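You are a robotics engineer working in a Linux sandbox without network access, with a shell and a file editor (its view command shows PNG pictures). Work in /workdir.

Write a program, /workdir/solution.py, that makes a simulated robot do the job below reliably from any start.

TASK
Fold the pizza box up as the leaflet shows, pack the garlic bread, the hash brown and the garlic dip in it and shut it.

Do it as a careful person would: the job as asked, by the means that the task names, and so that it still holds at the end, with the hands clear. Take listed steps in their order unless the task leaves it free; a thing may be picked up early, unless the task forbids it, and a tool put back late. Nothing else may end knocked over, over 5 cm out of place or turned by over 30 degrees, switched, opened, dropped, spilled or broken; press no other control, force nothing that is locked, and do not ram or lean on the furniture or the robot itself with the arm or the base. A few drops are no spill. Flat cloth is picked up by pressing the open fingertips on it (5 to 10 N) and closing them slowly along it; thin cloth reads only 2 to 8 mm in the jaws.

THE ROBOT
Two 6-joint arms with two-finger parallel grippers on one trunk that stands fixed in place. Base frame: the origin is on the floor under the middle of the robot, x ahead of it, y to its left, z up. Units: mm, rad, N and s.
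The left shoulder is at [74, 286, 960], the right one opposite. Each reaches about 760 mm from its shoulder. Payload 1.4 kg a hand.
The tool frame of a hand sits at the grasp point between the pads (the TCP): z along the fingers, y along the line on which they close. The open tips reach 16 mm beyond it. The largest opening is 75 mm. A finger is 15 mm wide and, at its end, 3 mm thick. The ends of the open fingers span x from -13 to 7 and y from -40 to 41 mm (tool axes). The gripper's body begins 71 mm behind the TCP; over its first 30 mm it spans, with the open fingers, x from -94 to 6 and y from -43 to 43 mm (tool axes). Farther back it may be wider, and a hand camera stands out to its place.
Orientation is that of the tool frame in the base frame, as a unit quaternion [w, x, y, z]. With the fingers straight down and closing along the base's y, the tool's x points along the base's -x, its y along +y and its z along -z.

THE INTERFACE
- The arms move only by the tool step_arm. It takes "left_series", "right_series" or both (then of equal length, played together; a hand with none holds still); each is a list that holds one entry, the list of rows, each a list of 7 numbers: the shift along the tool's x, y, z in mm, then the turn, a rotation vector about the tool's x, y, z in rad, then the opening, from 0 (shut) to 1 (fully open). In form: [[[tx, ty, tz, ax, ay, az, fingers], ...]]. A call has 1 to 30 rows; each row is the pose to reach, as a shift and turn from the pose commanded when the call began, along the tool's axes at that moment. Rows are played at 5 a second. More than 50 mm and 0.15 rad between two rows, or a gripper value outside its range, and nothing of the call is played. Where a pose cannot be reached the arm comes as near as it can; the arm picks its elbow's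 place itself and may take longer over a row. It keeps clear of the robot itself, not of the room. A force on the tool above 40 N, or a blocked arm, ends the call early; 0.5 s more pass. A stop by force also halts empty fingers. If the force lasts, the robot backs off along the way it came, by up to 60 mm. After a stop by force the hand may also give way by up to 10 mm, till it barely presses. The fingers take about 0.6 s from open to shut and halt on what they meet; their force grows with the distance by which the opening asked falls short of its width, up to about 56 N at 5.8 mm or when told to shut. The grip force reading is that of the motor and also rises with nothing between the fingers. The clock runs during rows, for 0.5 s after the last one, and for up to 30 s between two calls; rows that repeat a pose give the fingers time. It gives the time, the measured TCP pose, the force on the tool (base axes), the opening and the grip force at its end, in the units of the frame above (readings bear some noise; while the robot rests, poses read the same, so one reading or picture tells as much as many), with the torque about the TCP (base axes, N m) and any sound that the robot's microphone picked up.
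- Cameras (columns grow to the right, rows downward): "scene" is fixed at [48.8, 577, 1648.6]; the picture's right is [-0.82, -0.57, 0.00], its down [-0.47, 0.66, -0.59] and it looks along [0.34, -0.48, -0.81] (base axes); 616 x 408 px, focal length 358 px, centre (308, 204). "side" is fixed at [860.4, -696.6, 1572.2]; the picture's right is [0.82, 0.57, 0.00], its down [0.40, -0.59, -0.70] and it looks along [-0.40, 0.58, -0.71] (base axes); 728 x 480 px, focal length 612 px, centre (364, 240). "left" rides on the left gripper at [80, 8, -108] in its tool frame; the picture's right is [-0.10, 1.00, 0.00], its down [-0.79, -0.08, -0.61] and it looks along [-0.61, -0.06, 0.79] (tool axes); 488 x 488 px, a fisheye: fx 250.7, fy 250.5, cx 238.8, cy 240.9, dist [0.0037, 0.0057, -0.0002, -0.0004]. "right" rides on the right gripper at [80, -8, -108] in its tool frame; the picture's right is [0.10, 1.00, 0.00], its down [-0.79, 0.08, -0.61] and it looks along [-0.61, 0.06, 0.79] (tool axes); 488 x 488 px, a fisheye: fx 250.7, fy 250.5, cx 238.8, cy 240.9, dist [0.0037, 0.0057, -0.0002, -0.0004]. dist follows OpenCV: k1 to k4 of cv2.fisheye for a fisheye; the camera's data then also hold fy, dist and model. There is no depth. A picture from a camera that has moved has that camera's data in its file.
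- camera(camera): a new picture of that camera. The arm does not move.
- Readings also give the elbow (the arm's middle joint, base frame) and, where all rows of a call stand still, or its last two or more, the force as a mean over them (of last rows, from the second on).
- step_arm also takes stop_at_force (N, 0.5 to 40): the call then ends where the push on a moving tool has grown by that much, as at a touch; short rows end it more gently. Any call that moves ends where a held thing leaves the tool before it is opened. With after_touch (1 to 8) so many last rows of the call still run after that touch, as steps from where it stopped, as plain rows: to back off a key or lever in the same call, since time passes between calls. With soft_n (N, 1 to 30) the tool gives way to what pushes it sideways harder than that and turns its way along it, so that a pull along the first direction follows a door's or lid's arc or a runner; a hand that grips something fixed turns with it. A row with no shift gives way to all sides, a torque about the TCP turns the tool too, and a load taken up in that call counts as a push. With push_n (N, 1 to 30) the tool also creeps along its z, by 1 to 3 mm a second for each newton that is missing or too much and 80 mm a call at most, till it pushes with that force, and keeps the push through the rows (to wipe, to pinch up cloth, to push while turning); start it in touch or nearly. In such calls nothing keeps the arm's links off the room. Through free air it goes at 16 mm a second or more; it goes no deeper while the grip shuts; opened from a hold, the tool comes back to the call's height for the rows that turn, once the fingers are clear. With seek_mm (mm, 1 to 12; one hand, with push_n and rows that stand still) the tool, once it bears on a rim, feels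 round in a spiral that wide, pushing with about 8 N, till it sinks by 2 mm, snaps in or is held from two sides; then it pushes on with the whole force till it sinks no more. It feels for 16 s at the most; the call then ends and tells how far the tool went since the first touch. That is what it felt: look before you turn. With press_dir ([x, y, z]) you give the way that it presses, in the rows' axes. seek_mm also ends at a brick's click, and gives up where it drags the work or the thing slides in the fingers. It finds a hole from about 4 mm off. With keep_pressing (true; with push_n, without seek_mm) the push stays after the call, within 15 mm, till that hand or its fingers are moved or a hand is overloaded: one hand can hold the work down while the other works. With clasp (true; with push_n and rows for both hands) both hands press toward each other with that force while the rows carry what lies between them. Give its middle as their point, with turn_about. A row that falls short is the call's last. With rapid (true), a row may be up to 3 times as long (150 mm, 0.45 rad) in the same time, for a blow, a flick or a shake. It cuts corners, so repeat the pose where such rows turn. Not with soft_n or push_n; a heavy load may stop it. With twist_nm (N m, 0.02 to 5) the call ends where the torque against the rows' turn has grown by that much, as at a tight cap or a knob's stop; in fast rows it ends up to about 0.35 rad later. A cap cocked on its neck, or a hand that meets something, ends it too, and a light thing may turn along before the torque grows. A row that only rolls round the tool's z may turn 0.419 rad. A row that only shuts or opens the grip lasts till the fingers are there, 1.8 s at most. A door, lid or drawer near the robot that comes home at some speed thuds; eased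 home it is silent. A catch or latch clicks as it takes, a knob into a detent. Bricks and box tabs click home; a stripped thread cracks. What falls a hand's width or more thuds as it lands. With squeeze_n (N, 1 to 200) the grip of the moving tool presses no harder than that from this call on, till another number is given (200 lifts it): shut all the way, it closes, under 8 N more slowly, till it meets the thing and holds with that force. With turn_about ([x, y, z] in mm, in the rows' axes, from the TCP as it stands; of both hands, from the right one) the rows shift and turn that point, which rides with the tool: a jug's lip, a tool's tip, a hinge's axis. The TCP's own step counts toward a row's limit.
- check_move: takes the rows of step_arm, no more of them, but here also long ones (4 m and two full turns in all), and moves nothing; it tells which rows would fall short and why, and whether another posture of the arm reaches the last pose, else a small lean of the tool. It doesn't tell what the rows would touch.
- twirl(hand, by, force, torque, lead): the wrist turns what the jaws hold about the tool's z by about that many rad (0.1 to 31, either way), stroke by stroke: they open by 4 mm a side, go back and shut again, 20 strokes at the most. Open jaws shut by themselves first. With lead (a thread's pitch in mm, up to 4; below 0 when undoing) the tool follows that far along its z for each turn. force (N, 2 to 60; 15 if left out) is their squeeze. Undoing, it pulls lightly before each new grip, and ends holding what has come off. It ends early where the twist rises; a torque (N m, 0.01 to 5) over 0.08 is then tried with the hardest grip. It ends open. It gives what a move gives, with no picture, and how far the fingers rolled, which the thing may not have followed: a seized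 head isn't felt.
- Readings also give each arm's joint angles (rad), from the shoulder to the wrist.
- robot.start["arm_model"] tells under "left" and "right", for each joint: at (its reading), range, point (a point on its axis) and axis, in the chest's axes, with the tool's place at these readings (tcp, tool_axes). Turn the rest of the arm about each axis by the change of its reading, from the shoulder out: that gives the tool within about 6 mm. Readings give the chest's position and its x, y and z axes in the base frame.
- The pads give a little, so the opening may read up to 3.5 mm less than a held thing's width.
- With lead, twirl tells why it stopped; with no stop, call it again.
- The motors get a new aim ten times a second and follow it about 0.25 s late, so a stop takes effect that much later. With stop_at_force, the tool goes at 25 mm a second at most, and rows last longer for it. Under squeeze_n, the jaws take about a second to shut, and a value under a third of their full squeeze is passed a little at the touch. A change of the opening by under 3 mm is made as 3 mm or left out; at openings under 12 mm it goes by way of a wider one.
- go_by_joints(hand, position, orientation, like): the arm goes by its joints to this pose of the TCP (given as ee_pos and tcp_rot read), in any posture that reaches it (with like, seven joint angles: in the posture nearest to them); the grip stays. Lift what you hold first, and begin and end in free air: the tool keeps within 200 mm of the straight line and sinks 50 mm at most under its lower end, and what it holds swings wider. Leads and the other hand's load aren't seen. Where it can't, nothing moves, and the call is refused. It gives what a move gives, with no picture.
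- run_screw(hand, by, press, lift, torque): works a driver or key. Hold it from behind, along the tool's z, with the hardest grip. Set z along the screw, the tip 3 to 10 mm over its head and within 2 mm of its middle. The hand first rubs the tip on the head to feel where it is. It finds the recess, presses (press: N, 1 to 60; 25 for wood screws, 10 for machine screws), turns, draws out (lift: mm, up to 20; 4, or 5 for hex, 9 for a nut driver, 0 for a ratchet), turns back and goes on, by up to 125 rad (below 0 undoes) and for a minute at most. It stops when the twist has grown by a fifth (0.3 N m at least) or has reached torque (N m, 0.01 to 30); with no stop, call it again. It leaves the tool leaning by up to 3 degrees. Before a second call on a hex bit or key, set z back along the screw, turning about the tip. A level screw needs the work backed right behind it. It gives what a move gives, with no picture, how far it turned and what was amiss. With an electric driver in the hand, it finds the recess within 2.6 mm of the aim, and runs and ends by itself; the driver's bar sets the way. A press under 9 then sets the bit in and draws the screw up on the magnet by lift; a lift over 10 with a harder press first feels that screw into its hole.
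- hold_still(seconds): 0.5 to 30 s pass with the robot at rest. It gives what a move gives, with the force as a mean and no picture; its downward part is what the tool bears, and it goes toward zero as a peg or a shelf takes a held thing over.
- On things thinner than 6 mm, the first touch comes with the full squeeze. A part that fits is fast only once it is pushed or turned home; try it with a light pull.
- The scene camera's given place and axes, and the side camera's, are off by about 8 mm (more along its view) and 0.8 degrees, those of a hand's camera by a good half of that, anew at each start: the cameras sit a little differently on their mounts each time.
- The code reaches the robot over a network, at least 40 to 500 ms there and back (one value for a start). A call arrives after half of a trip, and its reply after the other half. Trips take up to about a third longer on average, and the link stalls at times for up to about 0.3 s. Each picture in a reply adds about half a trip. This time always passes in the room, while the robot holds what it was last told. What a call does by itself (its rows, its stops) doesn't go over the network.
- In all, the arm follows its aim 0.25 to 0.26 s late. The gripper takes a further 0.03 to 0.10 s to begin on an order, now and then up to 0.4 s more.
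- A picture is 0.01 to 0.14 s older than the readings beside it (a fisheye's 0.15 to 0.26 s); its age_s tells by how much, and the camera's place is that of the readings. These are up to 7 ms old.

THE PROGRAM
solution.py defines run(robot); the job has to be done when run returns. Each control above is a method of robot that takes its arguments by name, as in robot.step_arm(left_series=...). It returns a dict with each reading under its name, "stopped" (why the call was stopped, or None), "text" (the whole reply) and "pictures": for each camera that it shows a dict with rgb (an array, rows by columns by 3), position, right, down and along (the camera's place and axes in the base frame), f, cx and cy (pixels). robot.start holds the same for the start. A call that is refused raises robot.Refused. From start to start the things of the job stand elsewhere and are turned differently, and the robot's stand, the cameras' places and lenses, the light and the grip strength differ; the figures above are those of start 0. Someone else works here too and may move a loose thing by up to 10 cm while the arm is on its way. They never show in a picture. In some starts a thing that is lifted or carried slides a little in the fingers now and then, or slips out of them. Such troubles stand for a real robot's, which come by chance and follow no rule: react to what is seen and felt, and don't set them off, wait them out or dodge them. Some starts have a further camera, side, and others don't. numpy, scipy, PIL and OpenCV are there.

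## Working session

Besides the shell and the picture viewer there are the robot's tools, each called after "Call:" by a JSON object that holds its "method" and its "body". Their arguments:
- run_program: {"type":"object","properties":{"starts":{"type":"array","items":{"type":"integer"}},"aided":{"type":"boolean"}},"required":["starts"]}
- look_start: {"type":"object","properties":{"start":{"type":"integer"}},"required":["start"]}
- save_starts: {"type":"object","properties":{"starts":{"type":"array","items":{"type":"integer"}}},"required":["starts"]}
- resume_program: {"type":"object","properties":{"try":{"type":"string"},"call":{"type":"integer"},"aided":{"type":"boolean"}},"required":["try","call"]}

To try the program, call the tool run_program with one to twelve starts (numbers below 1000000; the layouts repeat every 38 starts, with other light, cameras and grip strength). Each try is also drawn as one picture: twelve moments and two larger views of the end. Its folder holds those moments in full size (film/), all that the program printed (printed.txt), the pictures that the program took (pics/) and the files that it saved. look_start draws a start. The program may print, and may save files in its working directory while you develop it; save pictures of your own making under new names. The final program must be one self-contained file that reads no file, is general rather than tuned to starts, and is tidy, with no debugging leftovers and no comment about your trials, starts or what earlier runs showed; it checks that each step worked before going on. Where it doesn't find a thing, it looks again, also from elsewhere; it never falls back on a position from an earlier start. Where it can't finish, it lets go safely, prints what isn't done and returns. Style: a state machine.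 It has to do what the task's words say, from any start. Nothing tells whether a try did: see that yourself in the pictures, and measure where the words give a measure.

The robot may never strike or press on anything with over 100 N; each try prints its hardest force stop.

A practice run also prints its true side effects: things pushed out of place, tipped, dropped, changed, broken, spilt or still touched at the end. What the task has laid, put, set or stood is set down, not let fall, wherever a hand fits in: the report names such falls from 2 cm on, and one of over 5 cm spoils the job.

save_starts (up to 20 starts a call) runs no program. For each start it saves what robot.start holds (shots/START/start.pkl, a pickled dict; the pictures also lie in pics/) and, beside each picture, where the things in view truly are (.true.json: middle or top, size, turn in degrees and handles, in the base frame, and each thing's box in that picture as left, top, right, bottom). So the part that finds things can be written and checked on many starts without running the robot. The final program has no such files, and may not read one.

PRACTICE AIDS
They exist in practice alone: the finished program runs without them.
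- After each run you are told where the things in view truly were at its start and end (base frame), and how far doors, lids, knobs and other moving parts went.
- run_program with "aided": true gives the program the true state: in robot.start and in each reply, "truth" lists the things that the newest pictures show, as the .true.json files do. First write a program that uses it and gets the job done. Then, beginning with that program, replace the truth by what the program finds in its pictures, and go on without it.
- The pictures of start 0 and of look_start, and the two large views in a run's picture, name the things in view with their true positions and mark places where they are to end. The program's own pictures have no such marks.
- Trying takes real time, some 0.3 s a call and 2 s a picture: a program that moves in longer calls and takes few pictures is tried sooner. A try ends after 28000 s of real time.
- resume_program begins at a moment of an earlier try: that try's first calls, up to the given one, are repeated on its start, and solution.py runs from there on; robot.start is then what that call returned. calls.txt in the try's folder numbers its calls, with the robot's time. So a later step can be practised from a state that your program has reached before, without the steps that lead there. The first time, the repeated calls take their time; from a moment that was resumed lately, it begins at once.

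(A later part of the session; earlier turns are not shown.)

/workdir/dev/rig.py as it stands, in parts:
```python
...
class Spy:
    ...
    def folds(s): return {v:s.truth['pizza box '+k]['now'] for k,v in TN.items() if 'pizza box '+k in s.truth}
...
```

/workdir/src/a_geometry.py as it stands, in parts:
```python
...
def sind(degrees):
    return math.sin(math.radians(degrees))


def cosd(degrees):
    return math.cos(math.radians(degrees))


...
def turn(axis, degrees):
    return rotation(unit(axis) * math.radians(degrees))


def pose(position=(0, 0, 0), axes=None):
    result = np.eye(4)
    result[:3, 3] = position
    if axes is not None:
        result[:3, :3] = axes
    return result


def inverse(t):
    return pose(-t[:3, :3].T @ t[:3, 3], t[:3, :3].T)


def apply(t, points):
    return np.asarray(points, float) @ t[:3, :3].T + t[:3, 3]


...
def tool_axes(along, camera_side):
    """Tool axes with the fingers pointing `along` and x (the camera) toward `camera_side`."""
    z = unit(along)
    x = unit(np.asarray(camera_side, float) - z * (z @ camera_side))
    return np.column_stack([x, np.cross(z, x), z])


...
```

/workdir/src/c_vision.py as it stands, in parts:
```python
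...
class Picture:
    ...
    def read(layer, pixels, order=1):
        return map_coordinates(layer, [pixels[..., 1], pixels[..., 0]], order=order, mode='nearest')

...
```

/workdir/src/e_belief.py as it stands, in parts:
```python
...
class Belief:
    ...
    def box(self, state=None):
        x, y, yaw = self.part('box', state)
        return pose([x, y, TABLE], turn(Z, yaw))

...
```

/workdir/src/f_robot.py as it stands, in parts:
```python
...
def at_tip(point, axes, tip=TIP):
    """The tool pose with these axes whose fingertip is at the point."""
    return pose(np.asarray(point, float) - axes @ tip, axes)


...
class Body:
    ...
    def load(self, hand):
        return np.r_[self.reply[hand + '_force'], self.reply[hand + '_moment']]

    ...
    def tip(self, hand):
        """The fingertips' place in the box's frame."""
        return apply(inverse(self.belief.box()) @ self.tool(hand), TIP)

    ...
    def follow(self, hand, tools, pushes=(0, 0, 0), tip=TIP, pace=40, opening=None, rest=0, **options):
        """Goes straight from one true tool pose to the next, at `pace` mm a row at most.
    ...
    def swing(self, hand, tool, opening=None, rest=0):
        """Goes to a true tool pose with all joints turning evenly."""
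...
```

```bash
cd /workdir && cat src/f_robot.py dev/rig.py dev/lib.py dev/mk dev/e12.py dev/e11.py
```

```text
# --------------------------------------------------------------------------
# Moving and looking
# --------------------------------------------------------------------------

class Failed(Exception):
    """A step did not work."""


def at_tip(point, axes, tip=TIP):
    """The tool pose with these axes whose fingertip is at the point."""
    return pose(np.asarray(point, float) - axes @ tip, axes)


def read_pose(reply, hand):
    w, x, y, z = reply[hand + '_tcp_rot']
    return pose(reply[hand + '_ee_pos'], Rotation.from_quat([x, y, z, w]).as_matrix())


class Body:
    """The robot, moved in true places by way of the belief."""

    def __init__(self, robot):
        self.robot, self.reply = robot, robot.start
        start = robot.start
        self.chains = {hand: Chain(start['arm_model'][hand], np.array(start['chest position'])) for hand in HANDS}
        self.belief = Belief(self.chains)
        self.commands = {hand: read_pose(start, hand) for hand in HANDS}
        self.openings = {hand: start[hand + '_gripper_width'] for hand in HANDS}
        self.mounts = {hand: inverse(self.commands[hand]) @ Picture(start['pictures'][hand]).eye for hand in HANDS}

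    def angles(self, hand):
        return np.array(self.reply[hand + '_joint angles'])[JOINTS]

    def width(self, hand):
        return self.reply[hand + '_gripper_width']

    def load(self, hand):
        return np.r_[self.reply[hand + '_force'], self.reply[hand + '_moment']]

    def tool(self, hand):
        return self.belief.truly(hand, self.angles(hand), self.load(hand)) @ read_pose(self.reply, hand)

    def tip(self, hand):
        """The fingertips' place in the box's frame."""
        return apply(inverse(self.belief.box()) @ self.tool(hand), TIP)

    def play(self, hand, commands, opening=None, **options):
        """Sends commanded poses, one a row."""
        openings = np.broadcast_to(self.openings[hand] if opening is None else opening, len(commands))
        for first in range(0, len(commands), 30):
            part = slice(first, first + 30)
            steps = [inverse(self.commands[hand]) @ command for command in commands[part]]
            rows = [[*step[:3, 3].tolist(), *rotation_vector(step[:3, :3]).tolist(), min(float(width) / OPEN, 1.0)]
                    for step, width in zip(steps, openings[part])]
            self.reply = self.robot.step_arm(**{hand + '_series': [rows]}, **options)
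            self.commands[hand], self.openings[hand] = commands[part][-1], openings[part][-1]
            short = [line for line in self.reply['text'].split('\n') if 'out of reach' in line or 'would meet' in line]
            if self.reply['stopped'] or short:
                self.commands[hand] = read_pose(self.reply, hand)
                raise Failed(f'the {hand} arm stopped: {self.reply["stopped"] or short[0]}')

    def follow(self, hand, tools, pushes=(0, 0, 0), tip=TIP, pace=40, opening=None, rest=0, **options):
        """Goes straight from one true tool pose to the next, at `pace` mm a row at most.

        The joints are soft, so the commands lead by as much as makes `tip` exert the `pushes`.
        """
        commands = [self.commands[hand]]
        for tool, push in zip(tools, np.broadcast_to(pushes, (len(tools), 3))):
            load = np.r_[push, np.cross(tool[:3, :3] @ tip, push) / 1000]
            start, goal = commands[-1], self.belief.order(hand, tool, load)
            distance, angle = gap(start, goal)
            count = max(1, math.ceil(max(distance / pace, angle / min(0.14, pace / 150))))
            commands += [blend(start, goal, (k + 1) / count) for k in range(count)]
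        self.play(hand, commands[1:] + commands[-1:] * rest, opening, **options)

    def swing(self, hand, tool, opening=None, rest=0):
        """Goes to a true tool pose with all joints turning evenly."""
        chain = self.chains[hand]
        start, goal = chain.solve([self.commands[hand], self.belief.order(hand, tool)])
        fine = [chain.forward(start + share * (goal - start)) for share in np.linspace(0, 1, 9)]
        count = math.ceil(8 * (np.array([gap(a, b) for a, b in zip(fine, fine[1:])]) / [42, 0.135]).max() + 1e-6)
        commands = [chain.forward(start + (k + 1) / count * (goal - start)) for k in range(count)]
        self.play(hand, commands + commands[-1:] * rest, opening)

    def picture(self, camera):
        picture = Picture(self.robot.camera(camera=camera)['pictures'][camera])
        if camera in HANDS:
            picture.angles = self.angles(camera)
        return picture

    def cover_hand(self, hand, picture):
        back = inverse(remounted(self.mounts[hand], self.belief.part(hand)))
        picture.hide([apply(back, hull) for hull in hand_hulls(self.width(hand))[:6]])


# ---------------- dev rig ----------------
import pickle
np.set_printoptions(suppress=True,precision=1,linewidth=200)
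TN={'left side':'side-','right side':'side+','left front ear':'front ear-','right front ear':'front ear+','left back ear':'back ear-','right back ear':'back ear+','front wall':'front','wall top':'top','inner wall':'inner','back wall':'back','lid':'lid','lid flap':'flap','left lid wing':'wing-','right lid wing':'wing+'}
class Spy:
    """wraps the robot: logs calls, keeps the truth"""
    def __init__(s,robot):
        s.r=robot; s.start=robot.start; s.Refused=robot.Refused; s.log=[]; s.truth={}; s.note(robot.start); s.n=0; s.body=None; s.snaps={}
    def snap(s):
        d={k:v for k,v in vars(s.body).items() if k not in('robot','belief','chains','reply')}
        return pickle.dumps(dict(body=d,belief={k:v for k,v in vars(s.body.belief).items() if k!='chains'},reply={k:v for k,v in s.body.reply.items() if k not in('pictures','truth')},truth=s.truth,model=s.model))
    def note(s,r):
        for t in r.get('truth') or []: s.truth[t['name']]=t
    def __getattr__(s,name):
        def call(**kw):
            if s.body is not None: s.snaps[s.n]=s.snap()
            r=getattr(s.r,name)(**kw); s.note(r); s.n+=1
            e=dict(n=s.n,name=name,kw=kw,reply=r)
            if s.body is not None and name=='camera':
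                b=s.body; e.update(state=b.belief.state.copy(),cov=b.belief.covariance.copy(),folds=dict(b.belief.folds),last={k:v for k,v in b.reply.items() if k!='pictures'},true=dict(s.truth))
            if s.body is not None: e['cmd']=dict(s.body.commands)
            s.log.append(e); return r
        return call
    def folds(s): return {v:s.truth['pizza box '+k]['now'] for k,v in TN.items() if 'pizza box '+k in s.truth}
    def show(s):
        t=s.truth.get('pizza box',{}); return ' '.join(f'{k}={v:.0f}' for k,v in s.folds().items() if abs(v)>=1)+f" box {t.get('centre')} {t.get('yaw')} tilt {t.get('tilt')}"
    def save(s): s.snaps[s.n]=s.snap(); pickle.dump(dict(log=s.log,start=s.start,snaps=s.snaps,model=s.model),open('log.pkl','wb'))
def dev_look(b,h,loose={},say=True):
    p=b.picture(h); b.cover_hand(h,p); F=b.belief.fit(h,p,p.angles,loose)
    if F.share>0.4: b.belief.accept(F)
    if say: print(' look',h,F.count,'%.2f %.1f'%(F.share,F.surprise),F.change[:3],{k:round(F.folds[k]) for k in loose})
    return F
def dev_calibrate(b,spy):
    t=spy.truth['pizza box']; b.belief.reset('box',[*t['centre'][:2],t['yaw']],np.diag([9,9,1.])); B=b.belief.box()
    park={'left':pose([250,480,960],tool_axes(-Z,-X)),'right':pose([250,-480,960],tool_axes(-Z,-X))}
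    b.park=park
    for h in HANDS:
        foot=b.chains[h].points[0]
        for k,(p,roll,tilt,lean) in enumerate((((-30,0,120),0,15,0),((-20,-60,90),70,10,15),((-20,60,90),-70,10,-15),((30,0,70),0,35,0))):
            p=apply(B,p); out=unit((p-foot)*[1,1,0]); R=tool_axes(turn(np.cross(out,Z),tilt)@turn(out,lean)@-Z,turn(Z,roll)@-out)
            if b.chains[h].slack([at_tip(p,R)])[0]<0.02: print('skip',h,k); continue
            b.swing(h,at_tip(p,R),rest=1)
            if k==0:
                r=fit_mount(b.picture(h),b.mounts[h]); b.belief.reset(h,*r)
            dev_look(b,h,say=False)
        b.swing(h,park[h])
    print('box',b.belief.part('box'),spy.show())
def run(robot):
    spy=Spy(robot)
    if 'RESUME' in globals():
        import base64,zlib
        d=pickle.loads(zlib.decompress(base64.b64decode(RESUME[1]))); spy.n=RESUME[0]; spy.truth={**d['truth'],**spy.truth}; spy.model=d['model']
        b=Body.__new__(Body); vars(b).update(d['body']); b.robot=spy; b.reply=d['reply']
        b.chains={h:Chain(spy.model[h],np.array([0,0,960.])) for h in HANDS}; b.belief=Belief(b.chains); vars(b.belief).update(d['belief'])
    else: b=Body(spy); spy.model=robot.start['arm_model']
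    spy.body=b
    try: experiment(b,spy)
    except Failed as e: print('FAILED',e)
    finally: spy.save()
MODEL={'left': {'at': [0.79063, 0.34331, 0.0, 1.52873, 1.27392, 1.57429, 0.78749], 'range': [[-2.58309, 3.01942], [-1.53589, 2.05949], [0.0, 0.0], [0.03491, 3.05433], [-1.53589, 1.53589], [0.03491, 3.10669], [-2.05949, 2.05949]], 'point': [[60.0, 300.0, -40.9], [74.0, 285.8, 0.0], [74.0, 285.8, 0.0], [136.5, 222.6, 248.6], [313.6, 43.6, 233.2], [341.2, 15.8, 159.1], [313.4, 44.1, 123.9]], 'axis': [[0.0, 0.0, -1.0], [0.7108, 0.7033, 0.0], [0.0, 0.0, 0.0], [0.7108, 0.7033, 0.0], [0.7108, 0.7033, 0.0], [0.7033, -0.7108, -0.0043], [0.0006, -0.0054, 1.0]], 'slides': [False, False, False, False, False, False, False], 'tcp': [269.3, 44.9, -7.1], 'tool_axes': [[-1.0, 0.0033, 0.0006], [0.0033, 1.0, 0.0054], [-0.0006, 0.0054, -1.0]]}, 'right': {'at': [-0.78278, 0.41504, 0.0, 1.4303, 1.28997, 1.5776, -0.77999], 'range': [[-2.58309, 3.01942], [-1.53589, 2.05949], [0.0, 0.0], [0.03491, 3.05433], [-1.53589, 1.53589], [0.03491, 3.10669], [-2.05949, 2.05949]], 'point': [[60.0, -300.0, -40.9], [74.2, -314.1, 0.0], [74.2, -314.1, 0.0], [149.7, -389.2, 241.6], [328.4, -567.0, 232.9], [356.7, -595.2, 159.1], [328.7, -567.6, 123.6]], 'axis': [[0.0, 0.0, 1.0], [0.7053, 0.7089, 0.0], [0.0, 0.0, 0.0], [0.7053, 0.7089, 0.0], [0.7053, 0.7089, 0.0], [-0.7089, 0.7053, -0.0062], [-0.0003, -0.0091, -1.0]], 'slides': [False, False, False, False, False, False, False], 'tcp': [284.6, -568.7, -7.4], 'tool_axes': [[-1.0, 0.0029, 0.0003], [0.0029, 1.0, -0.0091], [-0.0003, -0.0091, -1.0]]}}
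import glob,json,pickle,sys,time
for f in sorted(glob.glob('/workdir/src/*.py')): exec(compile(open(f).read(),f,'exec'))
np.set_printoptions(suppress=True,precision=1,linewidth=200)
def load(f):
    d=json.load(open(f[:-3]+'json')); d['rgb']=cv2.imread(f)[...,::-1]; return Picture(d)
def overlay(pic,eye,folds,s=2,gain=1.0,extra=None):
    I=cv2.resize((255*(pic.rgb[...,::-1]/255)**(1/gain)).astype(np.uint8),None,fx=s,fy=s,interpolation=cv2.INTER_CUBIC)
    L=Lines(pic,eye,folds)
    for p,k in zip(L.pixels,L.kinds): cv2.circle(I,tuple(int(v) for v in ((p+.5)*s-.5)*8),8,[(0,0,255),(0,255,0),(255,0,0)][k],-1,cv2.LINE_AA,3)
    for c in cv2.findContours(cv2.resize(pic.usable,None,fx=s,fy=s),cv2.RETR_LIST,cv2.CHAIN_APPROX_NONE)[0]: cv2.polylines(I,[c],True,(0,255,255),1)
    return I
def grid(ims,cols):
    w=max(i.shape[1] for i in ims);h=max(i.shape[0] for i in ims); M=np.zeros((h*((len(ims)+cols-1)//cols),w*cols,3),np.uint8)
    for k,i in enumerate(ims): M[(k//cols)*h:(k//cols)*h+i.shape[0],(k%cols)*w:(k%cols)*w+i.shape[1]]=i
    return M
def topview(pic,eye,u0,v0,w,h,s,z=3):
    u,v=np.meshgrid(np.arange(int(w*s))/s+u0,np.arange(int(h*s))/s+v0)
    q=pic.project(apply(inverse(eye),np.stack([u,v,0*u+z],-1))).astype(np.float32)
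    return cv2.remap(pic.rgb[...,::-1].copy(),q[...,0],q[...,1],cv2.INTER_CUBIC),pic.sees(q)
exec(open('/workdir/dev/rig.py').read())
def true_box(truth):
    """box pose averaged over the flat panels' centres"""
    t={x['name']:x for x in truth}; b=t['pizza box']
    return pose([*b['centre'][:2],740],turn(Z,b['yaw']))
#!/bin/bash
# dev/mk exp.py [run call]
cat /workdir/src/*.py /workdir/dev/rig.py "$1" > /workdir/solution.py
if [ -n "$2" ]; then python3 - "$2" "$3" >> /workdir/solution.py <<'P'
import sys,pickle,base64,zlib,glob
D=pickle.load(open(glob.glob(f'/workdir/runs/{sys.argv[1]}*/log.pkl')[0],'rb')); n=int(sys.argv[2])
print('RESUME=',(n,base64.b64encode(zlib.compress(D['snaps'][n]))))
P
fi
def experiment(b,spy):
    B=b.belief.box(); U,V=B[:3,0],B[:3,1]; R=tool_axes(-Z,V)
    def T(p,R): return at_tip(apply(B,p),R)
    Rr=tool_axes(-Z+0.6*V+0.3*U,-U)
    b.follow('left',[T((175,30,90),R)],opening=0)
    b.swing('right',T((-10,-30,60),Rr),opening=0); b.follow('right',[T((-10,-30,8),Rr)]); b.follow('right',[T((-10,-30,3),Rr)],-25*Z,pace=5,rest=2)
    print('pinned',spy.n); v=20
    def face(a,off): return np.array([101.5,v,1.5])+40*np.array([cosd(a),0,sind(a)])+off*np.array([sind(a),0,-cosd(a)])
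    def say(t):
        a=spy.folds()['side+']; F=b.load('left')[:3]@B[:3,:3]; r=b.tip('left')-[101.5,0,1.5]
        print(t,'%.0f'%a,'tip',r[[0,2]],'F',F[[0,2]],'M %.2f'%(-(r[0]*F[2]-r[2]*F[0])/1000),spy.truth['pizza box']['centre'][:2])
    for top in (70,90,90,120,150,172):
        now=spy.folds()['side+']; now0=now
        b.follow('left',[T(face(now,25),R),T(face(now,8),R)],pace=10)
        for a in np.linspace(now,top,3)[1:]:
            xs=np.linspace(now,a,6)[1:]; b.follow('left',[T(face(x,3.5),R) for x in xs],[min(8,(x-now0)*.2)*(-sind(x)*U+cosd(x)*Z) for x in xs],pace=8,rest=1); say(f' bend{a:.0f}'); now=a
        if top==90 and now0>40: b.reply=b.robot.hold_still(seconds=25); say(' held')
        b.follow('left',[T(face(x,10),R) for x in np.linspace(top,top*0.35,8)],pace=15,rest=2); say('off')
    b.robot.camera(camera='side')
def experiment(b,spy):
    dev_calibrate(b,spy); B=b.belief.box(); U,V=B[:3,0],B[:3,1]
    h='left'; v=0; d=15
    R=tool_axes(-Z,V); s=np.sign(R[:,1]@U)   # finger s is the outer one
    def A(w): return TIP+[0,-s*finger_offset(w),0]
    def T(phi,w,z=3,u=101.5-d): return at_tip(apply(B,(u,v,z)),turn(V,-phi)@R,A(w))
    b.swing(h,T(-2.5,68,60),opening=68); b.follow(h,[T(-2.5,68,12)],rest=1); dev_look(b,h); B=b.belief.box()
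    for k,end in enumerate((22,42)):
        th=spy.folds()['side+']; reach=d+48.2*cosd(th)+1.5; w=min(75,reach+5); phi=-3 if k==0 else 0
        b.follow(h,[T(phi,w,8)],opening=w,rest=1)
        b.follow(h,[T(phi,w)],-4*Z,pace=4)
        b.follow(h,[T(phi,w)],-26*Z,A(w),pace=8)
        b.follow(h,[T(phi,reach-3)],-26*Z,A(reach-3),opening=0,rest=4,squeeze_n=16)
        w0=b.width(h); hh=48.2*sind(th); Ts=[]
        for p in np.linspace(phi,end,5)[1:]:
            t=p+math.degrees(math.asin(min(1,(hh+d*sind(p))/48.2))); Ts.append(T(p,w0+(d*cosd(p)+48.2*cosd(t-p))-(d+48.2*cosd(th))))
        b.follow(h,Ts,-24*Z,A(w0),pace=40); print(end,spy.show())
        ww=b.width(h); w2=min(75,ww+20)
        b.follow(h,[T(end,w2)],-18*Z,A(w2),opening=w2,rest=1)
        b.follow(h,[T(end/2,75,8),T(0,75,8)],opening=75,rest=1); print('back',spy.show())
    b.follow(h,[T(0,75,90)],rest=1); b.belief.folds['side+']=spy.folds()['side+']; b.belief.loosen('box',[6,6,2]); dev_look(b,h,{'side+':5}); B=b.belief.box(); U,V=B[:3,0],B[:3,1]
    def T(p,R): return at_tip(apply(B,p),R)
    Rr=tool_axes(-Z+0.6*V+0.3*U,-U)
    b.follow('left',[T((175,30,90),R)],opening=0)
    b.swing('right',T((-10,-30,60),Rr),opening=0); b.follow('right',[T((-10,-30,8),Rr)]); b.follow('right',[T((-10,-30,3),Rr)],-32*Z,pace=5,rest=2)
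    print('pinned',spy.n); v=20
    def face(a,off): return np.array([101.5,v,1.5])+40*np.array([cosd(a),0,sind(a)])+off*np.array([sind(a),0,-cosd(a)])
    def say(t):
        a=spy.folds()['side+']; F=b.load('left')[:3]@B[:3,:3]; r=b.tip('left')-[101.5,0,1.5]
        print(t,'%.0f'%a,'tip',r[[0,2]],'F',F[[0,2]],'M %.2f'%(-(r[0]*F[2]-r[2]*F[0])/1000),spy.truth['pizza box']['centre'][:2])
    for top in (70,90,90,120,150,172):
        now=spy.folds()['side+']; now0=now
        b.follow('left',[T(face(now,25),R),T(face(now,8),R)],pace=10)
        for a in np.linspace(now,top,3)[1:]:
            xs=np.linspace(now,a,6)[1:]; b.follow('left',[T(face(x,3.5),R) for x in xs],[min(8,(x-now0)*.2)*(-sind(x)*U+cosd(x)*Z) for x in xs],pace=8,rest=1); say(f' bend{a:.0f}'); now=a
        if top==90 and now0>40: b.reply=b.robot.hold_still(seconds=25); say(' held')
        b.follow('left',[T(face(x,10),R) for x in np.linspace(top,top*0.35,8)],pace=15,rest=2); say('off')
    b.robot.camera(camera='side')
```

View /workdir/start0/pics/000_side.png

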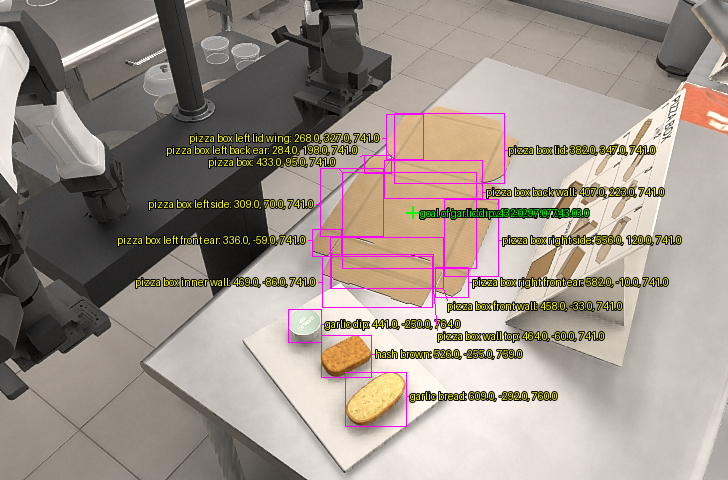

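```bash
cd /workdir && ls runs view | head -80; ls runs/016_start23 runs/016_start23/*; python3 -c "
import json
t=json.load(open('shots/23/pics/000_side.true.json')) if __import__('os').path.exists('shots/23/pics/000_side.true.json') else None
print(t)
" | head -c 5000; ls shots/23 shots/23/*
```

```text
runs:
003_start0
004_start0
005_start0
006_start0
007_start0
008_start0
009_start2
010_start1
010_start2
011_start23
012_start23
013_start23
014_start23
015_start23
016_start23

view:
a.png
b.png
m_scene0.png
m_scene1.png
m_scene2.png
m_side0.png
m_side1.png
m_side2.png
mosaic.png
runs/016_start23/calls.txt
runs/016_start23/film.png
runs/016_start23/log.pkl
runs/016_start23/printed.txt
runs/016_start23/solution.py

runs/016_start23:
calls.txt
film
film.png
log.pkl
pics
printed.txt
solution.py

runs/016_start23/film:
00_0s.png
01_6s.png
02_18s.png
03_26s.png
04_34s.png
05_49s.png
06_54s.png
07_66s.png
08_71s.png
09_79s.png
10_93s.png
11_93s.png

runs/016_start23/pics:
050_left.json
050_left.png
{'time_s': 0.0, 'things': [{'name': 'pizza box', 'centre': [319.0, 46.0, 741.0], 'size': [203.0, 213.0, 3.0], 'yaw': 13.0, 'tilt': 0, 'foot_top_z': [740.0, 743.0], 'box': [281, 232, 382, 292]}, {'name': 'garlic bread', 'centre': [369.0, -448.0, 760.0], 'size': [104.0, 49.0, 21.0], 'yaw': -178.0, 'tilt': 0, 'foot_top_z': [750.0, 771.0], 'box': [400, 163, 430, 180]}, {'name': 'pizza box inside', 'top': [319.0, 48.0, 743.0], 'size': [176.0, 176.0], 'yaw': 13.0}, {'name': 'hash brown', 'centre': [382.0, -358.0, 759.0], 'size': [76.0, 48.0, 18.0], 'yaw': 172.0, 'tilt': 0, 'foot_top_z': [750.0, 768.0], 'box': [383, 175, 408, 192]}, {'name': 'garlic dip', 'centre': [364.0, -275.0, 764.0], 'size': [53.0, 53.0, 28.0], 'yaw': -170.0, 'tilt': 0, 'foot_top_z': [750.0, 778.0], 'box': [377, 188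, 395, 204]}, {'name': 'order board', 'centre': [372.0, -363.0, 745.0], 'size': [200.0, 280.0, 10.0], 'yaw': 178.0, 'tilt': 0, 'foot_top_z': [740.0, 750.0], 'box': [360, 159, 450, 221]}, {'name': 'pizza box left side', 'centre': [197.0, 17.0, 741.0], 'moves': 'turns', 'axis': [-0.23, 0.97, 0.0], 'pivot': [221.0, 23.0, 741.0], 'now': 0.0, 'shut_open': [90.0, 0.0]}, {'name': 'pizza box front wall', 'centre': [349.0, -81.0, 741.0], 'moves': 'turns', 'axis': [-0.97, -0.23, 0.0], 'pivot': [344.0, -58.0, 741.0], 'now': -0.0, 'shut_open': [90.0, 0.0], 'box': [316, 223, 388, 249]}, {'name': 'pizza box left front ear', 'centre': [228.0, -112.0, 741.0], 'handles': [[242.0, -132.0, 741.0]], 'moves': 'turns', 'axis': [-0.97, -0.23, 0.0], 'pivot': [220.0, -83.0, 741.0], 'now': -0.0, 'shut_open': [90.0, 0.0]}, {'name': 'pizza box wall top', 'centre': [356.0, -108.0, 741.0], 'moves': 'turns', 'axis': [-0.97, -0.23, 0.0], 'pivot': [355.0, -105.0, 741.0], 'now': 0.0, 'shut_open': [90.0, 0.0], 'box': [324, 222, 388, 239]}, {'name': 'pizza box inner wall', 'centre': [362.0, -134.0, 741.0], 'handles': [[365.0, -149.0, 741.0]], 'moves': 'turns', 'axis': [-0.97, -0.23, 0.0], 'pivot': [356.0, -111.0, 741.0], 'now': 0.0, 'shut_open': [90.0, 0.0], 'box': [325, 213, 393, 238]}, {'name': 'pizza box back wall', 'centre': [290.0, 173.0, 741.0], 'moves': 'turns', 'axis': [0.97, 0.23, 0.0], 'pivot': [295.0, 150.0, 741.0], 'now': 0.0, 'shut_open': [90.0, 0.0], 'box': [272, 277, 332, 303]}, {'name': 'pizza box left back ear', 'centre': [168.0, 144.0, 741.0], 'handles': [[172.0, 166.0, 741.0]], 'moves': 'turns', 'axis': [0.97, 0.23, 0.0], 'pivot': [173.0, 117.0, 741.0], 'now': 0.0, 'shut_open': [90.0, 0.0]}, {'name': 'pizza box right side', 'centre': [442.0, 75.0, 741.0], 'moves': 'turns', 'axis': [0.23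, -0.97, 0.0], 'pivot': [418.0, 69.0, 741.0], 'now': 0.0, 'shut_open': [90.0, 0.0], 'box': [265, 229, 315, 277]}, {'name': 'pizza box right front ear', 'centre': [472.0, -54.0, 741.0], 'handles': [[473.0, -77.0, 741.0]], 'moves': 'turns', 'axis': [-0.97, -0.23, 0.0], 'pivot': [466.0, -26.0, 741.0], 'now': 0.0, 'shut_open': [90.0, 0.0], 'box': [301, 218, 323, 232]}, {'name': 'pizza box right back ear', 'centre': [412.0, 201.0, 741.0], 'handles': [[403.0, 220.0, 741.0]], 'moves': 'turns', 'axis': [0.97, 0.23, 0.0], 'pivot': [419.0, 175.0, 741.0], 'now': 0.0, 'shut_open': [90.0, 0.0], 'box': [259, 272, 280, 290]}]}
shots/23/start.pkl

shots/23:
pics
start.pkl

shots/23/pics:
000_left.json
000_left.png
000_left.true.json
000_right.json
000_right.png
000_right.true.json
000_scene.json
000_scene.png
000_scene.true.json
000_side.json
000_side.png
000_side.true.json
```

```bash
cd /workdir && cat > dev/e13.py <<'E'
def experiment(b,spy):
    B=b.belief.box(); U,V=B[:3,0],B[:3,1]; R=tool_axes(-Z,V)
    def T(p,R): return at_tip(apply(B,p),R)
    Rr=tool_axes(-Z+0.7*V+0.3*U,-U)
    v=70
    b.follow('left',[T((175,v,90),R)],opening=0)
    b.swing('right',T((-20,-80,60),Rr),opening=0); b.follow('right',[T((-20,-80,8),Rr)]); b.follow('right',[T((-20,-80,3),Rr)],-24*Z,pace=5,rest=2)
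    print('pinned',spy.n)
    def face(a,off): return np.array([101.5,v,1.5])+40*np.array([cosd(a),0,sind(a)])+off*np.array([sind(a),0,-cosd(a)])
    def say(t):
        a=spy.folds()['side+']; F=b.load('left')[:3]@B[:3,:3]; r=b.tip('left')-[101.5,0,1.5]
        print(t,'%.1f'%a,'t %.0f'%b.reply['t'],'M %.2f'%(-(r[0]*F[2]-r[2]*F[0])/1000),end=' | ')
    for top,hold in ((80,0),(80,0),(80,25),(110,0),(140,0),(170,0),(170,20)):
        now=spy.folds()['side+']
        b.follow('left',[T(face(now,25)+[0,0,15],R),T(face(now,8),R)],pace=15)
        xs=np.linspace(now,top,8)[1:]; b.follow('left',[T(face(x,3.5),R) for x in xs],[min(3.5,(x-now)*.2)*(-sind(x)*U+cosd(x)*Z) for x in xs],pace=15,rest=1); say(f' bend{top:.0f}')
        if hold: b.reply=b.robot.hold_still(seconds=hold); b.robot.camera(camera='side'); say(' held')
        xs=np.linspace(top,top*0.4,6); b.follow('left',[T(face(x,12),R) for x in xs]+[T(face(xs[-1],30)+[10,0,50],R)],pace=20,rest=1); say('off')
        b.reply=b.robot.hold_still(seconds=8); b.robot.camera(camera='side'); say('later'); print(spy.truth['pizza box']['centre'][:2])
E
dev/mk dev/e13.py 015 39
```

```text
(no output)
```

Call:
{"method": "resume_program", "body": {"try": "015_start23", "call": 39, "aided": true}}

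```text
start 23: the program ran to its end; ended at 233 s after 43 calls; force stops 0; side effects: order box is still touched; picture: runs/017_start23/film.png
truly, at the start (base frame, mm): pizza box middle [319.0, 46.0, 741.0], turned 13.0 degrees; garlic bread middle [369.0, -448.0, 760.0], turned -178.0 degrees; pizza box inside top [319.0, 48.0, 743.0], turned 13.0 degrees; hash brown middle [382.0, -358.0, 759.0], turned 172.0 degrees; garlic dip middle [364.0, -275.0, 764.0], turned -170.0 degrees; order board middle [372.0, -363.0, 745.0], turned 178.0 degrees; pizza box left side middle [197.0, 17.0, 741.0], turned to 0.0 degrees (shut 90.0, open 0.0); pizza box front wall middle [349.0, -81.0, 741.0], turned to -0.0 degrees (shut 90.0, open 0.0); pizza box left front ear middle [228.0, -112.0, 741.0], turned to -0.0 degrees (shut 90.0, open 0.0); pizza box wall top middle [356.0, -108.0, 741.0], turned to 0.0 degrees (shut 90.0, open 0.0); pizza box inner wall middle [362.0, -134.0, 741.0], turned to 0.0 degrees (shut 90.0, open 0.0); pizza box back wall middle [290.0, 173.0, 741.0], turned to 0.0 degrees (shut 90.0, open 0.0); pizza box left back ear middle [168.0, 144.0, 741.0], turned to 0.0 degrees (shut 90.0, open 0.0); pizza box right side middle [442.0, 75.0, 741.0], turned to 0.0 degrees (shut 90.0, open 0.0); pizza box right front ear middle [472.0, -54.0, 741.0], turned to 0.0 degrees (shut 90.0, open 0.0); pizza box right back ear middle [412.0, 201.0, 741.0], turned to 0.0 degrees (shut 90.0, open 0.0)
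truly, at the end (base frame, mm): pizza box middle [319.0, 47.0, 741.0], turned 14.0 degrees; garlic bread middle [369.0, -448.0, 760.0], turned -178.0 degrees; pizza box inside top [318.0, 48.0, 743.0], turned 14.0 degrees; hash brown middle [382.0, -358.0, 759.0], turned 172.0 degrees; garlic dip middle [364.0, -275.0, 764.0], turned -170.0 degrees; pizza box front wall middle [351.0, -80.0, 742.0], turned to 0.1 degrees (shut 90.0, open 0.0); pizza box wall top middle [357.0, -107.0, 742.0], turned to -0.0 degrees (shut 90.0, open 0.0); pizza box inner wall middle [364.0, -133.0, 742.0], turned to -0.0 degrees (shut 90.0, open 0.0); pizza box right back ear middle [402.0, 196.0, 767.0], turned to -38.2 degrees (shut 90.0, open 0.0); pizza box left front ear middle [229.0, -112.0, 742.0], turned to 0.0 degrees (shut 90.0, open 0.0); pizza box right side middle [416.0, 71.0, 766.0], turned to 94.3 degrees (shut 90.0, open 0.0); pizza box left side middle [197.0, 16.0, 742.0], turned to 0.1 degrees (shut 90.0, open 0.0); pizza box right front ear middle [464.0, -47.0, 767.0], turned to -38.2 degrees (shut 90.0, open 0.0); pizza box back wall middle [287.0, 174.0, 742.0], turned to 0.1 degrees (shut 90.0, open 0.0); pizza box right lid wing middle [369.0, 327.0, 742.0], turned to 0.0 degrees (shut 90.0, open 0.0); pizza box left back ear middle [166.0, 143.0, 742.0], turned to 0.1 degrees (shut 90.0, open 0.0)
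truly, parts that move: pizza box left side turns from 90 (shut) to 0 (open) degrees: 0 at the start, 0 to 0.1 on the way, 0.1 at the end; pizza box front wall turns from 90 (shut) to 0 (open) degrees: -0 at the start, -0 to 0.2 on the way, 0.1 at the end; pizza box left front ear turns from 90 (shut) to 0 (open) degrees: -0 at the start, -0 to -0 on the way, 0 at the end; pizza box wall top turns from 90 (shut) to 0 (open) degrees: 0 at the start, 0 to 0 on the way, -0 at the end; pizza box inner wall turns from 90 (shut) to 0 (open) degrees: 0 at the start, 0 to 0 on the way, -0 at the end; pizza box back wall turns from 90 (shut) to 0 (open) degrees: 0 at the start, 0 to 0.1 on the way, 0.1 at the end; pizza box left back ear turns from 90 (shut) to 0 (open) degrees: 0 at the start, 0 to 0.1 on the way, 0.1 at the end; pizza box right side turns from 90 (shut) to 0 (open) degrees: 0 at the start, 0 to 157.6 on the way, 94.3 at the end
pinned 43
 bend80 77.3 t 80 M 0.21 | off 28.0 t 82 M -0.13 | later 28.0 t 91 M 0.01 | [320.0, 46.0]
 bend80 80.9 t 95 M 0.21 | off 30.6 t 98 M -0.04 | later 30.6 t 107 M -0.09 | [320.0, 46.0]
 bend80 79.4 t 111 M 0.26 |  held 80.5 t 136 M 0.14 | off 36.3 t 140 M -0.04 | later 36.3 t 148 M -0.06 | [319.0, 46.0]
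 bend110 101.8 t 152 M 0.19 | off 51.0 t 155 M -0.04 | later 51.0 t 164 M -0.07 | [319.0, 46.0]
 bend140 129.7 t 168 M 0.22 | off 65.5 t 171 M -0.11 | later 65.5 t 180 M 0.03 | [319.0, 46.0]
 bend170 142.9 t 184 M 0.54 | off 73.9 t 187 M -0.16 | later 73.9 t 195 M -0.06 | [319.0, 46.0]
 bend170 146.3 t 200 M 0.69 |  held 157.6 t 221 M 0.35 | off 94.3 t 224 M -0.12 | later 94.3 t 232 M -0.02 | [319.0, 47.0]
```

```bash
cd /workdir && python3 - <<'E'
s=open('dev/e13.py').read()
a=s.index("    for top,hold in")
s=s[:a]+'''    for top,hold in ((90,0),(90,0),(90,5),(90,30),(90,90),(125,0),(125,5),(125,30),(125,60)):
        now=spy.folds()['side+']
        b.follow('left',[T(face(now,25)+[0,0,15],R),T(face(now,8),R)],pace=15)
        xs=np.linspace(now,top,8)[1:]; b.follow('left',[T(face(x,1.5),R) for x in xs],[min(5,(x-now)*.2)*(-sind(x)*U+cosd(x)*Z) for x in xs],pace=15,rest=1); say(f' bend{top:.0f}')
        if hold:
            for k in range(math.ceil(hold/30)): b.reply=b.robot.hold_still(seconds=min(30,hold))
            b.robot.camera(camera='side'); say(f' held{hold}')
        p=face(top,3.5); b.follow('left',[T((p[0]+12,v,42),R),T((150,v,42),R),T((160,v,70),R)],pace=15,rest=1); say('off')
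        print('ear %.0f'%spy.folds()['front ear+'])
'''
open('dev/e14.py','w').write(s)
E
dev/mk dev/e14.py 015 39
```

```text
(no output)
```

Call:
{"method": "resume_program", "body": {"try": "015_start23", "call": 39, "aided": true}}

```text
start 23: the program ran to its end; ended at 363 s after 46 calls; force stops 0; side effects: order box is still touched; picture: runs/018_start23/film.png
truly, at the start (base frame, mm): pizza box middle [319.0, 46.0, 741.0], turned 13.0 degrees; garlic bread middle [369.0, -448.0, 760.0], turned -178.0 degrees; pizza box inside top [319.0, 48.0, 743.0], turned 13.0 degrees; hash brown middle [382.0, -358.0, 759.0], turned 172.0 degrees; garlic dip middle [364.0, -275.0, 764.0], turned -170.0 degrees; order board middle [372.0, -363.0, 745.0], turned 178.0 degrees; pizza box left side middle [197.0, 17.0, 741.0], turned to 0.0 degrees (shut 90.0, open 0.0); pizza box front wall middle [349.0, -81.0, 741.0], turned to -0.0 degrees (shut 90.0, open 0.0); pizza box left front ear middle [228.0, -112.0, 741.0], turned to -0.0 degrees (shut 90.0, open 0.0); pizza box wall top middle [356.0, -108.0, 741.0], turned to 0.0 degrees (shut 90.0, open 0.0); pizza box inner wall middle [362.0, -134.0, 741.0], turned to 0.0 degrees (shut 90.0, open 0.0); pizza box back wall middle [290.0, 173.0, 741.0], turned to 0.0 degrees (shut 90.0, open 0.0); pizza box left back ear middle [168.0, 144.0, 741.0], turned to 0.0 degrees (shut 90.0, open 0.0); pizza box right side middle [442.0, 75.0, 741.0], turned to 0.0 degrees (shut 90.0, open 0.0); pizza box right front ear middle [472.0, -54.0, 741.0], turned to 0.0 degrees (shut 90.0, open 0.0); pizza box right back ear middle [412.0, 201.0, 741.0], turned to 0.0 degrees (shut 90.0, open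 0.0)
truly, at the end (base frame, mm): pizza box middle [313.0, 48.0, 741.0], turned 16.0 degrees; garlic bread middle [369.0, -448.0, 760.0], turned -178.0 degrees; pizza box inside top [313.0, 50.0, 743.0], turned 16.0 degrees; hash brown middle [382.0, -358.0, 759.0], turned 172.0 degrees; garlic dip middle [364.0, -275.0, 764.0], turned -170.0 degrees; pizza box front wall middle [350.0, -77.0, 742.0], turned to 0.1 degrees (shut 90.0, open 0.0); pizza box wall top middle [358.0, -104.0, 742.0], turned to -0.0 degrees (shut 90.0, open 0.0); pizza box inner wall middle [365.0, -129.0, 742.0], turned to -0.0 degrees (shut 90.0, open 0.0); pizza box right side middle [417.0, 78.0, 765.0], turned to 75.1 degrees (shut 90.0, open 0.0); pizza box left front ear middle [230.0, -114.0, 742.0], turned to 0.1 degrees (shut 90.0, open 0.0); pizza box right back ear middle [380.0, 203.0, 765.0], turned to 0.1 degrees (shut 90.0, open 0.0); pizza box right front ear middle [454.0, -49.0, 765.0], turned to 0.1 degrees (shut 90.0, open 0.0); pizza box left side middle [193.0, 13.0, 742.0], turned to 0.1 degrees (shut 90.0, open 0.0); pizza box back wall middle [277.0, 174.0, 741.0], turned to 0.0 degrees (shut 90.0, open 0.0); pizza box right lid wing middle [352.0, 330.0, 742.0], turned to -0.0 degrees (shut 90.0, open 0.0); pizza box left back ear middle [156.0, 138.0, 742.0], turned to 0.1 degrees (shut 90.0, open 0.0)
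truly, parts that move: pizza box left side turns from 90 (shut) to 0 (open) degrees: 0 at the start, 0 to 0.1 on the way, 0.1 at the end; pizza box front wall turns from 90 (shut) to 0 (open) degrees: -0 at the start, -0 to 0.2 on the way, 0.1 at the end; pizza box left front ear turns from 90 (shut) to 0 (open) degrees: -0 at the start, -0 to 0.1 on the way, 0.1 at the end; pizza box wall top turns from 90 (shut) to 0 (open) degrees: 0 at the start, 0 to 0 on the way, -0 at the end; pizza box inner wall turns from 90 (shut) to 0 (open) degrees: 0 at the start, 0 to 0 on the way, -0 at the end; pizza box back wall turns from 90 (shut) to 0 (open) degrees: 0 at the start, -0.1 to 0.1 on the way, 0 at the end; pizza box left back ear turns from 90 (shut) to 0 (open) degrees: 0 at the start, 0 to 0.1 on the way, 0.1 at the end; pizza box right side turns from 90 (shut) to 0 (open) degrees: 0 at the start, 0 to 126.6 on the way, 75.1 at the end
pinned 43
 bend90 95.3 t 80 M 0.21 | off 47.0 t 82 M -0.01 | ear 0
 bend90 98.2 t 86 M 0.21 | off 50.7 t 89 M 0.01 | ear 0
 bend90 98.3 t 92 M 0.18 |  held5 98.3 t 98 M 0.14 | off 56.7 t 101 M 0.05 | ear 0
 bend90 98.3 t 105 M 0.17 |  held30 98.3 t 136 M 0.11 | off 57.3 t 138 M 0.08 | ear 0
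 bend90 98.0 t 142 M 0.17 |  held90 97.4 t 234 M 0.13 | off 57.3 t 237 M -0.00 | ear 0
 bend125 122.4 t 241 M 0.20 | off 63.3 t 244 M 0.00 | ear 0
 bend125 123.9 t 248 M 0.19 |  held5 124.0 t 254 M 0.20 | off 72.4 t 257 M 0.00 | ear 0
 bend125 126.6 t 261 M 0.19 |  held30 126.6 t 292 M 0.17 | off 75.0 t 295 M -0.04 | ear 0
 bend125 126.6 t 299 M 0.21 |  held60 126.6 t 360 M 0.14 | off 75.1 t 363 M -0.00 | ear 0
```

```bash
cd /workdir
for d in runs/0*; do echo $d $(stat -c %y $d/solution.py | cut -c12-19) $(stat -c %y $d/calls.txt | cut -c12-19) $(stat -c %y $d/film.png | cut -c12-19) $(tail -1 $d/calls.txt | cut -c1-60); done; ls -la --time-style=full-iso runs/010_start1/pics | head -5;  ls -la --time-style=full-iso runs/010_start2/pics | head -5; nproc; ps aux | head -20
```

```text
runs/003_start0 07:19:38 00:00:00 00:00:00 18 17.4 s check_move
runs/004_start0 07:22:27 00:00:00 00:00:00 29 34.5 s camera
runs/005_start0 07:25:22 00:00:00 00:00:00 14 15.8 s camera
runs/006_start0 07:27:43 00:00:00 00:00:00 30 33.7 s camera
runs/007_start0 07:30:51 00:00:00 00:00:00 33 45.0 s camera
runs/008_start0 07:34:39 00:00:00 00:00:00 28 43.0 s hold_still
runs/009_start2 07:37:54 00:00:00 00:00:00 20 27.2 s camera
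runs/010_start1 07:44:14 00:00:00 00:00:00 90 162.9 s step_arm
runs/010_start2 07:44:13 00:00:00 00:00:00 90 181.2 s step_arm
runs/011_start23 08:11:18 00:00:00 00:00:00 34 65.1 s camera
runs/012_start23 08:14:59 00:00:00 00:00:00 37 69.8 s camera
runs/013_start23 08:18:53 00:00:00 00:00:00 35 67.0 s camera
runs/014_start23 08:28:13 00:00:00 00:00:00 67 129.4 s camera
runs/015_start23 08:33:16 00:00:00 00:00:00 43 77.0 s step_arm
runs/016_start23 08:36:50 00:00:00 00:00:00 50 92.6 s step_arm
runs/017_start23 08:41:25 00:00:00 00:00:00 82 232.4 s camera
runs/018_start23 08:48:43 00:00:00 00:00:00 85 363.3 s step_arm
total 15308
drwxr-xr-x 2 agent agent   4096 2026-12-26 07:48:06.550672994 +0000 .
drwxr-xr-x 4 agent agent   4096 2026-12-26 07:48:24.133475873 +0000 ..
-rw-r--r-- 1 agent agent    273 1970-01-01 00:00:00.000000000 +0000 000_left.json
-rw-r--r-- 1 agent agent 360003 1970-01-01 00:00:00.000000000 +0000 000_left.png
total 14324
drwxr-xr-x 2 agent agent   4096 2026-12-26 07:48:24.340623757 +0000 .
drwxr-xr-x 4 agent agent   4096 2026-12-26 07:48:42.621475042 +0000 ..
-rw-r--r-- 1 agent agent    273 1970-01-01 00:00:00.000000000 +0000 000_left.json
-rw-r--r-- 1 agent agent 291908 1970-01-01 00:00:00.000000000 +0000 000_left.png
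2
USER       PID %CPU %MEM    VSZ   RSS TTY      STAT START   TIME COMMAND
root         1  0.3  0.3  65324 12964 ?        S<Ll 06:59   0:24 /process_api --firecracker-init --addr 0.0.0.0:2024 --max-ws-buffer-size 32768 --block-local-connections --log-vsock-port 5002 --control-vsock-port 5001 --listen-vsock-port 2024 --tcp-readiness-only --auth-required
root         2  0.0  0.0      0     0 ?        S    06:59   0:00 [kthreadd]
root         3  0.0  0.0      0     0 ?        S    06:59   0:00 [pool_workqueue_release]
root         4  0.0  0.0      0     0 ?        I<   06:59   0:00 [kworker/R-rcu_gp]
root         5  0.0  0.0      0     0 ?        I<   06:59   0:00 [kworker/R-sync_wq]
root         6  0.0  0.0      0     0 ?        I<   06:59   0:00 [kworker/R-kvfree_rcu_reclaim]
root         7  0.0  0.0      0     0 ?        I<   06:59   0:00 [kworker/R-slub_flushwq]
root         8  0.0  0.0      0     0 ?        I<   06:59   0:00 [kworker/R-netns]
root        10  0.0  0.0      0     0 ?        I<   06:59   0:00 [kworker/0:0H-kblockd]
root        13  0.0  0.0      0     0 ?        I<   06:59   0:00 [kworker/R-mm_percpu_wq]
root        14  0.0  0.0      0     0 ?        S    06:59   0:00 [ksoftirqd/0]
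root        15  0.0  0.0      0     0 ?        I    06:59   0:00 [rcu_preempt]
root        16  0.0  0.0      0     0 ?        S    06:59   0:00 [rcu_exp_par_gp_kthread_worker/0]
root        17  0.0  0.0      0     0 ?        S    06:59   0:00 [rcu_exp_gp_kthread_worker]
root        18  0.0  0.0      0     0 ?        S    06:59   0:00 [migration/0]
root        19  0.0  0.0      0     0 ?        I<   06:59   0:00 [kworker/R-vmap_drain]
root        20  0.0  0.0      0     0 ?        I<   06:59   0:00 [kworker/R-vmap_drain_helpers]
root        21  0.0  0.0      0     0 ?        S    06:59   0:00 [cpuhp/0]
root        22  0.0  0.0      0     0 ?        S    06:59   0:00 [cpuhp/1]
```

```bash
cd /workdir && cat dev/survey2.py; cat > dev/survey3.py <<'E'
exec(open('/workdir/dev/lib.py').read())
L={}
for s in range(38):
    t={}
    for f in glob.glob(f'shots/{s}/pics/*.true.json'):
        for x in json.load(open(f))['things']: t[x['name']]=x
    L[s]=t
    b=t['pizza box']; B=pose([*b['centre'][:2],740],turn(Z,b['yaw']))
    d=lambda p,y:int(np.linalg.norm(apply(B,[*p,0])[:2]-[60,y]))
    C=[(-101,-103),(101,-103),(-101,103),(101,103),(0,358),(0,-207)]
    bo=t['order board']; q=apply(inverse(B),bo['centre'])
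    print(s,b['centre'][:2],b['yaw'],'L',[d(p,300) for p in C],'R',[d(p,-300) for p in C],'board',bo['centre'][:2],bo['yaw'],'side' if glob.glob(f'shots/{s}/pics/*side.png') else '')
pickle.dump(L,open('dev/layouts.pkl','wb'))
E
python3 dev/survey3.py
```

```text
exec(open('dev/lib.py').read())
B=pose([373,127,740],turn(Z,-5)); out=[]
for n,(u0,w) in (('004',(-160,180)),('002',(-20,180)),('024',(-20,180))):
    f=f'runs/009_start2/pics/{n}_left.png'
    p=load(f); cv2.fillPoly(p.usable,[np.array([[240,195],[255,195],[330,310],[400,330],[488,488],[0,488],[80,350],[150,340]])],0)
    e0=inverse(B)@p.eye; p.card_warmth=card_warmth(p,e0,{})
    e1=pose([2.8,10,5.5])@about(e0[:3,3],rotation(np.radians([2.7,2.8,1.4])))@e0
    F=Fit(p,e0,{},[15,15,15,6,6,6],e0[:3,3],start=e1); print(F.change,F.count,F.share)
    s=5; I,m=topview(p,F.eye,u0,-220,w,135,s); I=I.clip(0,255).astype(np.uint8)
    for n,P in PANELS.items():
        for c in P.cuts: cv2.polylines(I,[((c-[u0,-220])*s*8).astype(np.int32)],False,(0,0,255),1,cv2.LINE_AA,3)
    for c in SLOTS: cv2.polylines(I,[((np.array(c)-[u0,-220])*s*8).astype(np.int32)],False,(0,0,255),1,cv2.LINE_AA,3)
    out.append(I)
cv2.imwrite('view/a.png',grid(out,2))Traceback (most recent call last):
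  File "/workdir/dev/survey3.py", line 11, in <module>
    bo=t['order board']; q=apply(inverse(B),bo['centre'])
       ~^^^^^^^^^^^^^^^
KeyError: 'order board'
```

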